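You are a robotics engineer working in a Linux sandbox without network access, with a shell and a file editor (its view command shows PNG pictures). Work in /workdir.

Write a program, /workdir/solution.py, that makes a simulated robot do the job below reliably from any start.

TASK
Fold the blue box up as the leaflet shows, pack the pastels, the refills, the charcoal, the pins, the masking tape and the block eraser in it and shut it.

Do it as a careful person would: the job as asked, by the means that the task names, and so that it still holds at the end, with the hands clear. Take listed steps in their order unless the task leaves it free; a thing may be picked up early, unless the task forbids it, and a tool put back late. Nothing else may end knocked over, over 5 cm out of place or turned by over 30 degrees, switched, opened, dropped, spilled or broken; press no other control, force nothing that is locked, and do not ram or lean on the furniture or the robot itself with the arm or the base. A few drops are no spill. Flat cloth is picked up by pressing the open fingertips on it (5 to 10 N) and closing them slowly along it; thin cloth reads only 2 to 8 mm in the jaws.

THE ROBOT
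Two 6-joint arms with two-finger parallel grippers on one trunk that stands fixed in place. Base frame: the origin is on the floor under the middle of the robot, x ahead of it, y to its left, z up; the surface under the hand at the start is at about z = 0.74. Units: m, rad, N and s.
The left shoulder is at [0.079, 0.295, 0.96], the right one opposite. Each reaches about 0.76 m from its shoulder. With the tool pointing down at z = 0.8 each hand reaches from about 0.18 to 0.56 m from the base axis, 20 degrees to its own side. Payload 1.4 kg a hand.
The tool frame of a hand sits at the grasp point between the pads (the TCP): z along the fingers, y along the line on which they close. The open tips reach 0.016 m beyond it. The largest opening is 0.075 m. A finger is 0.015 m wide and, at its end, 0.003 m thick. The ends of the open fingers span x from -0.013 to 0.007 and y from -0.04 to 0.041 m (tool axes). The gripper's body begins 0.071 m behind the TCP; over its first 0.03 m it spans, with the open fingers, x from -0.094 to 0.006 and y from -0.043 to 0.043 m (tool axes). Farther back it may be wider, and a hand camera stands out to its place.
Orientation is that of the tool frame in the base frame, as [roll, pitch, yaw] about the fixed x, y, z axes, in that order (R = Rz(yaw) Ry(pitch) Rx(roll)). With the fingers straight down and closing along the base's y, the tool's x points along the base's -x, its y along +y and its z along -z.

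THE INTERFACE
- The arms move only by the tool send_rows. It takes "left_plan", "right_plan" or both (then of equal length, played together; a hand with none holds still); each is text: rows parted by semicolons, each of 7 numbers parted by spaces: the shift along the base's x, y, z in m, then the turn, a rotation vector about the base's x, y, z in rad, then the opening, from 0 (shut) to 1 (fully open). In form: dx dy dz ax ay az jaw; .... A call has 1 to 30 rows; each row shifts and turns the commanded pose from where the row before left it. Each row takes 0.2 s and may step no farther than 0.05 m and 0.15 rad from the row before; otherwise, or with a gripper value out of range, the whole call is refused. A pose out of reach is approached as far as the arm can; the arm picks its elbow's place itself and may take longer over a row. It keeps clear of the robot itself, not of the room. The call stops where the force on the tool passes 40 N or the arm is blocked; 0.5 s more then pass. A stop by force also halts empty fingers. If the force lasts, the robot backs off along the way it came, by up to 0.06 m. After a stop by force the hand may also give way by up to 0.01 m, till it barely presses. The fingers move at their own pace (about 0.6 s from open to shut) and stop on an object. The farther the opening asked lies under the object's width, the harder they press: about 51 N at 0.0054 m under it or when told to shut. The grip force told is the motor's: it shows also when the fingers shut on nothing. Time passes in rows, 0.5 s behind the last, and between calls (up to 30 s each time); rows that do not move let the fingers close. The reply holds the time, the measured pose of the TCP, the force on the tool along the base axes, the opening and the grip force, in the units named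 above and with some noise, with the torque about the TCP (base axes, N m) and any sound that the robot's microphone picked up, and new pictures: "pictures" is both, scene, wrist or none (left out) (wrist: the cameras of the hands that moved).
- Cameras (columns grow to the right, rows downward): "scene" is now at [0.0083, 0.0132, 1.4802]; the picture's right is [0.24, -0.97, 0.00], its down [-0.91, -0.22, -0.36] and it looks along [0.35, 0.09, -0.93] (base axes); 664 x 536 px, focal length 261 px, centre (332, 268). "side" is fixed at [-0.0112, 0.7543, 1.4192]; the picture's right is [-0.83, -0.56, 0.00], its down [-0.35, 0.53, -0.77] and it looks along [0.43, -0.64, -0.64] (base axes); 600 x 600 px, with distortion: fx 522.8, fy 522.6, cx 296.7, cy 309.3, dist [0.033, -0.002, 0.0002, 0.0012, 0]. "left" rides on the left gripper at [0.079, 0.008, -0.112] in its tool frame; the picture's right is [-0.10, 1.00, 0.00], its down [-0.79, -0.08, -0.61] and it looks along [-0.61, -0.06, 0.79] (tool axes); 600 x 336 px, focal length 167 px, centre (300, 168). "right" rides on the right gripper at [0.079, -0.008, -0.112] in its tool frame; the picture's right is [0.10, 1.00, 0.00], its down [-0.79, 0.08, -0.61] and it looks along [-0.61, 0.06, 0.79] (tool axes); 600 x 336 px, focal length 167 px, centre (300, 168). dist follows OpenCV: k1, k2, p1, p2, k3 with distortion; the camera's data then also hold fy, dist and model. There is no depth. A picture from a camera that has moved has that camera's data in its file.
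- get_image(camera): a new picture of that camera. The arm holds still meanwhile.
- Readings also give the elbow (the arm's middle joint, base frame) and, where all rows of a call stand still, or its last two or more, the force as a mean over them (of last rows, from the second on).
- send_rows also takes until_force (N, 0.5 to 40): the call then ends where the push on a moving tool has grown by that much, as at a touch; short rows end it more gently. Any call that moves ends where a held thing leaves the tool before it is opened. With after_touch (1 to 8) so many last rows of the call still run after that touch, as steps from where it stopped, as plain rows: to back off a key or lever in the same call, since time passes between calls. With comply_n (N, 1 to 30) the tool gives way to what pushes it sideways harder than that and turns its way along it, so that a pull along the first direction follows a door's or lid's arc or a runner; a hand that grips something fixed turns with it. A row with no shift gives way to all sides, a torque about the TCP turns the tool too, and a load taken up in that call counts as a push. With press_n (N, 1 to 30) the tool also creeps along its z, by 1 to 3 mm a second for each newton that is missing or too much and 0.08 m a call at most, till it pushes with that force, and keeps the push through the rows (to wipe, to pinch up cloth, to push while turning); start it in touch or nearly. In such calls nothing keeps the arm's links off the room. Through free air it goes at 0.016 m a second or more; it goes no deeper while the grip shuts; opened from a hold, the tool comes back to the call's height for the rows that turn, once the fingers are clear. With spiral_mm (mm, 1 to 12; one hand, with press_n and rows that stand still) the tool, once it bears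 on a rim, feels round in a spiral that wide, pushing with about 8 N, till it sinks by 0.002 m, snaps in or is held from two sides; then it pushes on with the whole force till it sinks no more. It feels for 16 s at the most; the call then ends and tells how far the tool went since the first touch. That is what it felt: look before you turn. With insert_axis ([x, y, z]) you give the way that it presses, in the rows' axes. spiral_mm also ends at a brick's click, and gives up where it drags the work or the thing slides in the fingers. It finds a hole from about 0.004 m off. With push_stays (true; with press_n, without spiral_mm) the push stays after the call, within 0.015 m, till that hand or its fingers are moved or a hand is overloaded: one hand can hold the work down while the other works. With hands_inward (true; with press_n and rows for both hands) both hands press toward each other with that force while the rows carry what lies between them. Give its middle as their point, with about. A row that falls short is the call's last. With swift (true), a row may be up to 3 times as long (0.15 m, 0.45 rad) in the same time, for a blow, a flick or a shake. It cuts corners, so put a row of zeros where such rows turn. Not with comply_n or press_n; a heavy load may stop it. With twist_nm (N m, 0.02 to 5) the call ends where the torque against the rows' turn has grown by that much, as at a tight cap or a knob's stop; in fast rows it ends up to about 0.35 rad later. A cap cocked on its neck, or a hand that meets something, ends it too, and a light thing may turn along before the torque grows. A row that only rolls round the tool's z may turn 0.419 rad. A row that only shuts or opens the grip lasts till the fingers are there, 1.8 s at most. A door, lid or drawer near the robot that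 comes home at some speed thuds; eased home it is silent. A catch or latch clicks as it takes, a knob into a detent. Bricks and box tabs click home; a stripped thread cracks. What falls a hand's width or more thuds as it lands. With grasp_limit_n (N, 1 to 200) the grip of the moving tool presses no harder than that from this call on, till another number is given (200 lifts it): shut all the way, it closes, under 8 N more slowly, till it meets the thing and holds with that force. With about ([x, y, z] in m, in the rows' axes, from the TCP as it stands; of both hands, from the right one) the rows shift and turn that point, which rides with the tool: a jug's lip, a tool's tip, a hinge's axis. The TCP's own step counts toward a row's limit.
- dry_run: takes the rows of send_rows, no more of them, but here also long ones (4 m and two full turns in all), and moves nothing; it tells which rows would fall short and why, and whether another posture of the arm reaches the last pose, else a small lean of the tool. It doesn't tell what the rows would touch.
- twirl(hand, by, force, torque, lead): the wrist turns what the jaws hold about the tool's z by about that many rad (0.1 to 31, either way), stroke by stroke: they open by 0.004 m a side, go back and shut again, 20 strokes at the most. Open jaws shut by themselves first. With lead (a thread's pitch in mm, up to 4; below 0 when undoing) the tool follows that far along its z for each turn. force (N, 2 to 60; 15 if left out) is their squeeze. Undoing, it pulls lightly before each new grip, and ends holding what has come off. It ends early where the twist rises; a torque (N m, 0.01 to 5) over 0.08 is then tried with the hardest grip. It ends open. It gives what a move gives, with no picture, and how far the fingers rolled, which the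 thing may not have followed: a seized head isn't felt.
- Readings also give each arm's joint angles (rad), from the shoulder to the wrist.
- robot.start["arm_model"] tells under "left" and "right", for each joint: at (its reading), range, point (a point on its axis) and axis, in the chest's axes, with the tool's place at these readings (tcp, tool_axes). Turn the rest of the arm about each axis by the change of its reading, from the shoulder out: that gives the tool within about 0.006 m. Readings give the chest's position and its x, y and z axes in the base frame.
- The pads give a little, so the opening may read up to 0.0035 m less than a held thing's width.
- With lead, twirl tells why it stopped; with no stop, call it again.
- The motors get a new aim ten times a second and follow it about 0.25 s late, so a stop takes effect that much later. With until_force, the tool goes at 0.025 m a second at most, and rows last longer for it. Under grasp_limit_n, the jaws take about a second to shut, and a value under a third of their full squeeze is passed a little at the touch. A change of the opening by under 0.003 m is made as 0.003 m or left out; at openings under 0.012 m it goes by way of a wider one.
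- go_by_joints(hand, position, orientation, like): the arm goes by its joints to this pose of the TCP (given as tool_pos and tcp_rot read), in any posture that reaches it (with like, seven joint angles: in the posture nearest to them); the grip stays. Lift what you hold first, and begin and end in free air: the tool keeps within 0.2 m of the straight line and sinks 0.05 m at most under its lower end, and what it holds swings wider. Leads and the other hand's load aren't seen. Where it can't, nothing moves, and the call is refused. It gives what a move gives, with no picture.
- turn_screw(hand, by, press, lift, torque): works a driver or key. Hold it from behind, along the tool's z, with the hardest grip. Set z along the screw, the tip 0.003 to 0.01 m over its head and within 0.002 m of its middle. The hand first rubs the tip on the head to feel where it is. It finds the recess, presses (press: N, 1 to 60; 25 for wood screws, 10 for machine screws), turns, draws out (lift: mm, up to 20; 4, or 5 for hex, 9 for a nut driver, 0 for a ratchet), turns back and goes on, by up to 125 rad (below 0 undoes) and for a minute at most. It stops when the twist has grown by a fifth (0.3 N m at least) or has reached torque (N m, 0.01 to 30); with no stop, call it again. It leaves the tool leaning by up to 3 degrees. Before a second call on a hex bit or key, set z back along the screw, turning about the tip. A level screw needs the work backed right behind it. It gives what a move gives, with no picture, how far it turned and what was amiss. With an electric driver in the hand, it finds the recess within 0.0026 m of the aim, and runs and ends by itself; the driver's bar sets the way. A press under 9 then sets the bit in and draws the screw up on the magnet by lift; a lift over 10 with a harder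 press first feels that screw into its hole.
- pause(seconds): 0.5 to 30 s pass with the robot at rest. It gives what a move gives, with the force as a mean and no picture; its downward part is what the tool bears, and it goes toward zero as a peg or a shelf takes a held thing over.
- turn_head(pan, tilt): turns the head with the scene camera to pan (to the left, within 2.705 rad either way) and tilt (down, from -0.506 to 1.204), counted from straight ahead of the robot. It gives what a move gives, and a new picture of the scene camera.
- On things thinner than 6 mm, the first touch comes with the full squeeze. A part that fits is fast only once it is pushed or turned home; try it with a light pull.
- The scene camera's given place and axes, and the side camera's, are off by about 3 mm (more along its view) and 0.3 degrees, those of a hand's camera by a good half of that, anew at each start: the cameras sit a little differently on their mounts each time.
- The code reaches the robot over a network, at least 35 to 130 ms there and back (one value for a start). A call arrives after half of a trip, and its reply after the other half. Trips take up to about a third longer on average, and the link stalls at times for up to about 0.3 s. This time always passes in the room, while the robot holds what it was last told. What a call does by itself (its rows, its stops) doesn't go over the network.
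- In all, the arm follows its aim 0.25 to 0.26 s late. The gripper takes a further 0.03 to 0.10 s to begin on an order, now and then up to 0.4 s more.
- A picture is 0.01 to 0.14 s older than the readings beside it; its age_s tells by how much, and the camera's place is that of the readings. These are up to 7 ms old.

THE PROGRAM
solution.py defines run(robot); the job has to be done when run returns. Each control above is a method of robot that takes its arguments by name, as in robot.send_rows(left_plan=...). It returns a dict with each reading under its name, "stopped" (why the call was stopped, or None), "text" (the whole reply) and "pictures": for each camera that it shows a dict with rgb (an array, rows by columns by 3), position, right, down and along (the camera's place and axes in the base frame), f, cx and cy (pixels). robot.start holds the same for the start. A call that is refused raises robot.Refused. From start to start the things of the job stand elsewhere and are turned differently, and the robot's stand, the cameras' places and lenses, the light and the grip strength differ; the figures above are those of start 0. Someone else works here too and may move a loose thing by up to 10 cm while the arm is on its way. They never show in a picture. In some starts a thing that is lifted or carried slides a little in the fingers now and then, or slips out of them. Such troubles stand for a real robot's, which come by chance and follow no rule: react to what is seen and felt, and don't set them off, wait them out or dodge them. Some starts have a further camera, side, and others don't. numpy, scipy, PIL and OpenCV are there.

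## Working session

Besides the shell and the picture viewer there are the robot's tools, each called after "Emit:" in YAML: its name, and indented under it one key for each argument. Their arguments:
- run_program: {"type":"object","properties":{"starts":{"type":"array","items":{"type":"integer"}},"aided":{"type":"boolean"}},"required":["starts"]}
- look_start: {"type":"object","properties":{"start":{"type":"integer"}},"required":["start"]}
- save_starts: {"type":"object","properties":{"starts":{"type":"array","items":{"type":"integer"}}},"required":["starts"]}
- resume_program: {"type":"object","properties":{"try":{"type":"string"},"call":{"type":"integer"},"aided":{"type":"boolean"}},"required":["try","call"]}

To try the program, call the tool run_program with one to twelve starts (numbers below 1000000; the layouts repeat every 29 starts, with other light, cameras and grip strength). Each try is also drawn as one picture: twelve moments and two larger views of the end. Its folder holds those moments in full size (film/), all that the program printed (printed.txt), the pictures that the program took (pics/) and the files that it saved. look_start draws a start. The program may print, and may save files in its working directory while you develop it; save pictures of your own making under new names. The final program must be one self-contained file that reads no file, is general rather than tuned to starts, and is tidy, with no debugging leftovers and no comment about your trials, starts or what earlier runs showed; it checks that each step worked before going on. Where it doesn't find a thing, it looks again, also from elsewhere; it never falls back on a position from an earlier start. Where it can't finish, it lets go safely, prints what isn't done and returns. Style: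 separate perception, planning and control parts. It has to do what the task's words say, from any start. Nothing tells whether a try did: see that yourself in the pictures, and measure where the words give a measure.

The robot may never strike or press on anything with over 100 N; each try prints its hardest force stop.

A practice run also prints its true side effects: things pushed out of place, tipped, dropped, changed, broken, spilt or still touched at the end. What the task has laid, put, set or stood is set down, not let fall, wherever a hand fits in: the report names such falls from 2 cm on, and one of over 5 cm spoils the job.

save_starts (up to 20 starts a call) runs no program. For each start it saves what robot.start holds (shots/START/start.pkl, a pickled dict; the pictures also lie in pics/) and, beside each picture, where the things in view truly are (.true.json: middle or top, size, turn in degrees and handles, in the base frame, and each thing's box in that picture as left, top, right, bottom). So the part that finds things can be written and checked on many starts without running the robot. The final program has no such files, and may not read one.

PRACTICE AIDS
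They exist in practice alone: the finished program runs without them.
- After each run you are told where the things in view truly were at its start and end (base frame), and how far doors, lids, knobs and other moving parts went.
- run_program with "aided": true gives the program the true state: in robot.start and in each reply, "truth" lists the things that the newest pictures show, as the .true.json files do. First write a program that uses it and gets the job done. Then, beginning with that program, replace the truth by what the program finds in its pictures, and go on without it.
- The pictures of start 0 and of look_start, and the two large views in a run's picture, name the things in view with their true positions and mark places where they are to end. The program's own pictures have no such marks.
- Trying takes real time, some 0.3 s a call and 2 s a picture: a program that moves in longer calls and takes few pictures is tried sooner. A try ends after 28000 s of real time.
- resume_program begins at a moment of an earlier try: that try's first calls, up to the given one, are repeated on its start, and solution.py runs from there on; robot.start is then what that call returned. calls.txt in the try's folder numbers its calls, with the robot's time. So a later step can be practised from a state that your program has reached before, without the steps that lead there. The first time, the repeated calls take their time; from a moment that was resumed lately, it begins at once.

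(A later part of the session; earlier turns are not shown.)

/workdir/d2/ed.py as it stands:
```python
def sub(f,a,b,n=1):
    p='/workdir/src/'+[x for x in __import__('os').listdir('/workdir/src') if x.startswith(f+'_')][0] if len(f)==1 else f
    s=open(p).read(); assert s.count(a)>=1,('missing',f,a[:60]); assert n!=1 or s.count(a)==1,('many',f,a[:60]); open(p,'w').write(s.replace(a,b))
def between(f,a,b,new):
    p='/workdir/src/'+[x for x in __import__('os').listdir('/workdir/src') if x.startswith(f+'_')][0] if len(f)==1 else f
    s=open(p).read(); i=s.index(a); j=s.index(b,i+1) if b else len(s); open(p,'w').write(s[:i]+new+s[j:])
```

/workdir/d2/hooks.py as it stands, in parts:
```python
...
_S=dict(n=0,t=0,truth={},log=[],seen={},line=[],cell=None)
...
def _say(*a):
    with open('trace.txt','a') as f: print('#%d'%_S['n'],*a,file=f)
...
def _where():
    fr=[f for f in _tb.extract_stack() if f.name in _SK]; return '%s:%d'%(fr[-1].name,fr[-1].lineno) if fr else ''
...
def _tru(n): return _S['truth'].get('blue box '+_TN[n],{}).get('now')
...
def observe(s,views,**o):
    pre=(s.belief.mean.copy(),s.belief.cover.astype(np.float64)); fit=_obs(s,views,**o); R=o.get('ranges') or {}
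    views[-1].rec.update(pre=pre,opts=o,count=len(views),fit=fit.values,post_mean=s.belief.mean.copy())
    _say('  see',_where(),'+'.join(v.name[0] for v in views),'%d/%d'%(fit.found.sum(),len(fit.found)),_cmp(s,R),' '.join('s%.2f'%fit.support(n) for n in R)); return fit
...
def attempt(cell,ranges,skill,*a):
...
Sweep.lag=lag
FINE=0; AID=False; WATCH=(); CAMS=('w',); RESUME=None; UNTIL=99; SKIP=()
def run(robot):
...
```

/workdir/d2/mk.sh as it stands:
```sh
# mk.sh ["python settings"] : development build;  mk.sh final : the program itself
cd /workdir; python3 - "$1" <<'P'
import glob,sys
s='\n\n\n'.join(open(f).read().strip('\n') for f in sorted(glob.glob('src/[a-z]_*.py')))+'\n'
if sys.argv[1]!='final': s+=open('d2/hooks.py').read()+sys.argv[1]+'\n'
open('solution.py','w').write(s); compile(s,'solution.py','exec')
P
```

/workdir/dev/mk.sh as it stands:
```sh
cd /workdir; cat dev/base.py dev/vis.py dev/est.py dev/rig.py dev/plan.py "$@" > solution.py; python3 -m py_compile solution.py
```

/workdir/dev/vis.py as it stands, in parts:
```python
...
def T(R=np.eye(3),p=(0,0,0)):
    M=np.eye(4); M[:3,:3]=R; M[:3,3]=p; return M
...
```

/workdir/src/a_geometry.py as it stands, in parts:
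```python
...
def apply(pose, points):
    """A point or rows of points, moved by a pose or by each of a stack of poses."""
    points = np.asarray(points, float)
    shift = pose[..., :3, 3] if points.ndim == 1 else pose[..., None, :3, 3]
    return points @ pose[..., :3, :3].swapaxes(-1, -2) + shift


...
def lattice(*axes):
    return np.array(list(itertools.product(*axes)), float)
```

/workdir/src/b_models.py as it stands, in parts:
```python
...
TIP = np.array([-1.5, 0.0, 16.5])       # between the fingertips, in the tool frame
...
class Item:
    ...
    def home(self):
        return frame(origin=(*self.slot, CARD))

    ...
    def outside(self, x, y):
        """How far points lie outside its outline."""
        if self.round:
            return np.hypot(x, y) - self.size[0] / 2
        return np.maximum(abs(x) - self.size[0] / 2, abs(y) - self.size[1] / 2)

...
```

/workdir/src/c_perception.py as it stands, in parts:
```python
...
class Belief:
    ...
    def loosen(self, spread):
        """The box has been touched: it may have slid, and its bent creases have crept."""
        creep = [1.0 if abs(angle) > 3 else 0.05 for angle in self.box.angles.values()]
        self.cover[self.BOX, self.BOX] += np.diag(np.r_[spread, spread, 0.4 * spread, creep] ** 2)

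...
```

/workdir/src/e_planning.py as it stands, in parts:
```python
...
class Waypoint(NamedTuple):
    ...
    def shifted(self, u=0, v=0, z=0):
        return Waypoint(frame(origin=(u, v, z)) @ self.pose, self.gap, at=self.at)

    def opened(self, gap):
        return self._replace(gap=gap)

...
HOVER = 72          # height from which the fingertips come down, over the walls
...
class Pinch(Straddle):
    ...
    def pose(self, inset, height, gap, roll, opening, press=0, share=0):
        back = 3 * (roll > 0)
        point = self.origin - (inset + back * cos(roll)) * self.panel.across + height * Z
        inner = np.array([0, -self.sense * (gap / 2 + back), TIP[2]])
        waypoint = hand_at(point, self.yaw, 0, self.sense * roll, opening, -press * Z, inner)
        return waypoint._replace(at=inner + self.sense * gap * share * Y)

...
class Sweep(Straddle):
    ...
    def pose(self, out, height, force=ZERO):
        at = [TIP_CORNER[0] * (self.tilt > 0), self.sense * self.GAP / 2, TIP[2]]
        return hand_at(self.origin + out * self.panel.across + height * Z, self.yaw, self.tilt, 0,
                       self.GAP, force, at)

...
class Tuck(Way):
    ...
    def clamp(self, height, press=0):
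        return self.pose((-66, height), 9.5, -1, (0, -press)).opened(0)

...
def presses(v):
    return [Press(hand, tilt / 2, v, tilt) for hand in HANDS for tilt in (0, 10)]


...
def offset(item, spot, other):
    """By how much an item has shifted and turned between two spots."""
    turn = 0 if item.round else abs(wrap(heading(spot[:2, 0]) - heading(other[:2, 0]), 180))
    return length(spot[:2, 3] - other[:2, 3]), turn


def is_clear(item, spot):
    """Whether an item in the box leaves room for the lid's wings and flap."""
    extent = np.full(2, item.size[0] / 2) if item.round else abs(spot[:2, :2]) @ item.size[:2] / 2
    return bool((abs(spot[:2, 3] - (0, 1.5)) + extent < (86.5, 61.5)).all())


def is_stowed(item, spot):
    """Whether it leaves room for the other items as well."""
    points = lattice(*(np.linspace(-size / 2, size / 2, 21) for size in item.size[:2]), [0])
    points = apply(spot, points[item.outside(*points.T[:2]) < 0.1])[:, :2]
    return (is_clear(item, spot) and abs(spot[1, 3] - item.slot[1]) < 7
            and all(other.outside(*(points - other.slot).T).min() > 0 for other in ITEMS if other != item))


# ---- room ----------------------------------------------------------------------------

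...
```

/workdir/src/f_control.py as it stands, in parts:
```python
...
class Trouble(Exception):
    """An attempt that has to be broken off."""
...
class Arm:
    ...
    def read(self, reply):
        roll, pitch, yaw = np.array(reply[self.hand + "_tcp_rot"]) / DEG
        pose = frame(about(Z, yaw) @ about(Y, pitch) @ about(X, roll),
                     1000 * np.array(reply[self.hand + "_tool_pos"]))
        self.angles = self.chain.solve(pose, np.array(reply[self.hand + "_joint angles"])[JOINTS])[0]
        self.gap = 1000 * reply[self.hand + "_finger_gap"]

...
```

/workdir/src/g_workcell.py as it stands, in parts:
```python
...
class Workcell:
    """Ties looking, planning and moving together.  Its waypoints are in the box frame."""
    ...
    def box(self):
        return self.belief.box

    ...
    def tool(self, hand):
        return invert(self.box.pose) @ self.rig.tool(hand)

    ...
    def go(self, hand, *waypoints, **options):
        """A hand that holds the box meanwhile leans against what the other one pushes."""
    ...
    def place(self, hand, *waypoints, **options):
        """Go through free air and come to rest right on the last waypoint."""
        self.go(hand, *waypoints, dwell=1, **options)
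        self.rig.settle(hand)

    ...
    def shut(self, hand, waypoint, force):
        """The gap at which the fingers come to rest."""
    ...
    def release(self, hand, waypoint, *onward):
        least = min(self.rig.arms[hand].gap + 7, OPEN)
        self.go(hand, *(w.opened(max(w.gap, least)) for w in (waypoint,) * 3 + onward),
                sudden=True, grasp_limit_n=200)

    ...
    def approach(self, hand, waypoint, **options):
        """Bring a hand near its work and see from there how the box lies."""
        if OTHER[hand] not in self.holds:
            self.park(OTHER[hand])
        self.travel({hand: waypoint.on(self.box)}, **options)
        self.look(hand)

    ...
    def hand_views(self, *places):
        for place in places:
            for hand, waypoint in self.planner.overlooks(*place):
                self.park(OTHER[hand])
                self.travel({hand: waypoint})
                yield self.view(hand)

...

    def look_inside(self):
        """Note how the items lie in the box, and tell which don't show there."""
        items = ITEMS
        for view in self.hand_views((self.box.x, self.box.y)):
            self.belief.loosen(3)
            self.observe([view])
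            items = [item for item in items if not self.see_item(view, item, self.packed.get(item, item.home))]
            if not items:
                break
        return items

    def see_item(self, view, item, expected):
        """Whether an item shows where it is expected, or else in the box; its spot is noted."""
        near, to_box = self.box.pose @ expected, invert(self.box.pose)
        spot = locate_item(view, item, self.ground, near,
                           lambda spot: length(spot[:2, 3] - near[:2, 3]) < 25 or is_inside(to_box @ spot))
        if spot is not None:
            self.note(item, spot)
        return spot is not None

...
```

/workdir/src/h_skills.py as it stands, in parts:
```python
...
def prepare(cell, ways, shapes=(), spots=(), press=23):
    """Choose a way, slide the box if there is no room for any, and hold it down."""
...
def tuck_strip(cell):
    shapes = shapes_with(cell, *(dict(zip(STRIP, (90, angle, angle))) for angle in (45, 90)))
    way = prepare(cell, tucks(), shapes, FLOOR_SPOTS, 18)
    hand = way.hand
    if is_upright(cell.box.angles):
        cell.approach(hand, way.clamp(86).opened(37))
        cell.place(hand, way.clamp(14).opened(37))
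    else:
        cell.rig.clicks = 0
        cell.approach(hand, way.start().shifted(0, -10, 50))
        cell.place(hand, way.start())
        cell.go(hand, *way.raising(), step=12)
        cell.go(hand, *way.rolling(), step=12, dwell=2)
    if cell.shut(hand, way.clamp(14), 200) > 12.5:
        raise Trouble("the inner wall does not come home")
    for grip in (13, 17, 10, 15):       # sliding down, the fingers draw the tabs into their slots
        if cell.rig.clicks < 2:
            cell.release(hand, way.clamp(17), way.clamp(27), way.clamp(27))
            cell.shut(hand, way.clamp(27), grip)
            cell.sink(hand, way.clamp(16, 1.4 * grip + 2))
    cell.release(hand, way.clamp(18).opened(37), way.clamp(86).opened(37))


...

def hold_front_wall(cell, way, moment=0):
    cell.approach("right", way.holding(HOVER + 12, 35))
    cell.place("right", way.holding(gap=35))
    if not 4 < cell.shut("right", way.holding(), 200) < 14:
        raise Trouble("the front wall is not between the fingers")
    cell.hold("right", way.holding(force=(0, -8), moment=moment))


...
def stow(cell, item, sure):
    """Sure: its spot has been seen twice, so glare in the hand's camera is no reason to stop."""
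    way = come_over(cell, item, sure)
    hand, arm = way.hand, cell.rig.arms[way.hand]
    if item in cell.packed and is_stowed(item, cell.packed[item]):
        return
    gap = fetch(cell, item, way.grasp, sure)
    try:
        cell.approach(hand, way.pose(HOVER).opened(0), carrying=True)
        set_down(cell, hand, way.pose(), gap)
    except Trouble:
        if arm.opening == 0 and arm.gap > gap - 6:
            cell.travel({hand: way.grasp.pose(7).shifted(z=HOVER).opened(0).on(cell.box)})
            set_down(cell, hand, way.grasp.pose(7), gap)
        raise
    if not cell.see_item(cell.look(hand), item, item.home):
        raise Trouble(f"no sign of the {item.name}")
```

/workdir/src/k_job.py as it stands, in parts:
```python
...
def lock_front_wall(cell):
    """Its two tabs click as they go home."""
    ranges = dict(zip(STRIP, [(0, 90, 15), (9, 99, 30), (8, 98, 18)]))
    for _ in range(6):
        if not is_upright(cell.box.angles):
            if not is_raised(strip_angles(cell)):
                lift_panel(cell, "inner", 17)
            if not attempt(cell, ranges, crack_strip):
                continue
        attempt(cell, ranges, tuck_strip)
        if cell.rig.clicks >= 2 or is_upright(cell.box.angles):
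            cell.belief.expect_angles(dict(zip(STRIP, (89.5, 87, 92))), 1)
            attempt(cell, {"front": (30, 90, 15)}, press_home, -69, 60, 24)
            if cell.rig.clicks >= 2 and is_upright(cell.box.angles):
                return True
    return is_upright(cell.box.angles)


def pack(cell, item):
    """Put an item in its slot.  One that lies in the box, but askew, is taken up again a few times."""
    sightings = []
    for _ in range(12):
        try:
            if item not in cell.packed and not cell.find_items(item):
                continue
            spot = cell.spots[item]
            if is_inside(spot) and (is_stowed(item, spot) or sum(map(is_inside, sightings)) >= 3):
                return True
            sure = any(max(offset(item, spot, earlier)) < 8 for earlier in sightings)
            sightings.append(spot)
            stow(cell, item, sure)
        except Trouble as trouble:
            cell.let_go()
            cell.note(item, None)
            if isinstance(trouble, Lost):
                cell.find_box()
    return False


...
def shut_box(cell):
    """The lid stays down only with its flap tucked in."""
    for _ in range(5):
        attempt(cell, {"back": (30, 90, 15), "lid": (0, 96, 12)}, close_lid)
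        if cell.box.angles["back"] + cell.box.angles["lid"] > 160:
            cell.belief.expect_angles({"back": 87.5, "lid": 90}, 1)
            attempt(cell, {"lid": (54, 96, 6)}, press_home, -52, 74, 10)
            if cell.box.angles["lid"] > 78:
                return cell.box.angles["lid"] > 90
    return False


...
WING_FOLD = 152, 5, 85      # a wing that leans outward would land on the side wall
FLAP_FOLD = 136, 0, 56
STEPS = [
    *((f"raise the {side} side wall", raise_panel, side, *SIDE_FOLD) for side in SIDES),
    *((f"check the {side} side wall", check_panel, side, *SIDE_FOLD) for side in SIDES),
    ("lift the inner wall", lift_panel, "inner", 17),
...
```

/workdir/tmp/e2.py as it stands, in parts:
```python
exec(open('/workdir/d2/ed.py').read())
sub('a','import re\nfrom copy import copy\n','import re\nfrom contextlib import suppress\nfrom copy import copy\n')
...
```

```bash
cd /workdir; cat > tmp/e3.py <<'P'
exec(open('/workdir/d2/ed.py').read())
between('h','''    if cell.shut(hand, way.clamp(14), 200) > 12.5:''','''def hold_front_wall''','''    for ease in (1, 0.3, 1.7):      # eased, the fingers slide down and draw the tabs into their slots
        gap = cell.shut(hand, way.clamp(18), 200)
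        if gap > 12.5:
            raise Trouble("the inner wall does not come home")
        eased = way.clamp(10, 18).opened(gap - ease)
        cell.go(hand, eased.shifted(z=10), eased.shifted(z=14), sudden=True, dwell=3)
        cell.sink(hand, eased)
        if cell.rig.clicks >= 2:
            break
        cell.release(hand, way.clamp(18), way.clamp(18))
    cell.release(hand, way.clamp(18).opened(37), way.clamp(86).opened(37))


def press_home(cell, v, force):
    """Press on the top of the box, which has to go down to the height of its walls."""
    way = prepare(cell, presses(v))
    cell.approach(way.hand, way.pose(HOVER + 25))
    cell.place(way.hand, way.pose(68))
    cell.sink(way.hand, way.pose(50, 6))
    cell.sink(way.hand, way.pose(press=force))
    height = apply(cell.tool(way.hand), TIP)[2]
    cell.go(way.hand, way.pose(68), way.pose(HOVER + 25), step=20)
    if height > 58:
        raise Trouble("something is in the way")


''')
sub('k','''attempt(cell, {"front": (30, 90, 15)}, press_home, -69, 60, 24)''','''attempt(cell, {"front": (30, 90, 15)}, press_home, *WALL_TOP)''')
sub('k','''            attempt(cell, {"lid": (54, 96, 6)}, press_home, -52, 74, 10)
            if cell.box.angles["lid"] > 78:
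                return cell.box.angles["lid"] > 90
''','''            home = [attempt(cell, {"lid": (54, 96, 6)}, press_home, *press) for press in (LID_EDGE, WALL_TOP)]
            if cell.box.angles["lid"] > 78:
                return home[0]
''')
sub('k','''FLAP_FOLD = 136, 0, 56
''','''FLAP_FOLD = 136, 0, 56
WALL_TOP = -69, 24          # where along v to press, and how hard
LID_EDGE = -52, 10
''')
between('e','def is_stowed(','# ---- room','''def is_stowed(item, spot, packed):
    """Whether it leaves room as well for the items that are not packed yet."""
    points = lattice(*(np.linspace(-size / 2, size / 2, 21) for size in item.size[:2]), [0])
    points = apply(spot, points[item.outside(*points.T[:2]) < 0.1])[:, :2]
    return is_clear(item, spot) and all(
        abs(spot[1, 3] - item.slot[1]) < 7 and other.outside(*(points - other.slot).T).min() > 0
        for other in ITEMS if other not in packed)


''')
sub('k','is_stowed(item, spot) or','is_stowed(item, spot, cell.packed) or')
sub('h','is_stowed(item, cell.packed[item])','is_stowed(item, cell.packed[item], cell.packed)')
between('g','    def look_inside(self):','    def see_item','''    def look_inside(self):
        """Note which items have moved in the box, and tell which don't show there."""
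        items, known = ITEMS, dict(self.packed)
        for view in self.hand_views((self.box.x, self.box.y)):
            self.belief.loosen(3)
            self.observe([view])
            items = [item for item in items if not self.see_item(view, item, known.get(item, item.home))]
            if not items:
                break
        for item, spot in known.items():        # this was seen from closer by
            if item in self.packed and max(offset(item, spot, self.packed[item])) < 9:
                self.packed[item] = spot
        return items

''')
P
python3 tmp/e3.py; cat d2/ed.py; grep -n "def sink" -A8 src/g_workcell.py; sed -i "s/CAMS=('w',); RESUME/CAMS=('w',); RESUME/" d2/hooks.py; cat >> d2/hooks.py <<'P'
_sink=Workcell.sink
def sink(s,hand,w):
    _sink(s,hand,w); _say('  sink',_where(),'tip %.0f,%.0f,%.1f'%tuple(apply(s.tool(hand),TIP)),'F %.0f G %.0f g %.1f'%(_S['F'][hand][2],_S['G'][hand],s.rig.arms[hand].gap),'top=%s inn=%s lid=%s'%(_tru('top'),_tru('inner'),_tru('lid')))
Workcell.sink=sink
P
bash d2/mk.sh "AID=False"; python3 -c "import solution" && echo ok
```

```text
def sub(f,a,b,n=1):
    p='/workdir/src/'+[x for x in __import__('os').listdir('/workdir/src') if x.startswith(f+'_')][0] if len(f)==1 else f
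    s=open(p).read(); assert s.count(a)>=1,('missing',f,a[:60]); assert n!=1 or s.count(a)==1,('many',f,a[:60]); open(p,'w').write(s.replace(a,b))
def between(f,a,b,new):
    p='/workdir/src/'+[x for x in __import__('os').listdir('/workdir/src') if x.startswith(f+'_')][0] if len(f)==1 else f
    s=open(p).read(); i=s.index(a); j=s.index(b,i+1) if b else len(s); open(p,'w').write(s[:i]+new+s[j:])
78:    def sink(self, hand, waypoint):
79-        """Press down toward a waypoint, never aiming far below where the tool has got to."""
80-        for _ in range(6):
81-            above = self.tool(hand)[2, 3] - waypoint.pose[2, 3]
82-            self.go(hand, waypoint._replace(pose=waypoint.shifted(z=max(above - 3, 0)).pose), dwell=1)
83-            if above < 3:
84-                break
85-
86-    def release(self, hand, waypoint, *onward):
ok
```

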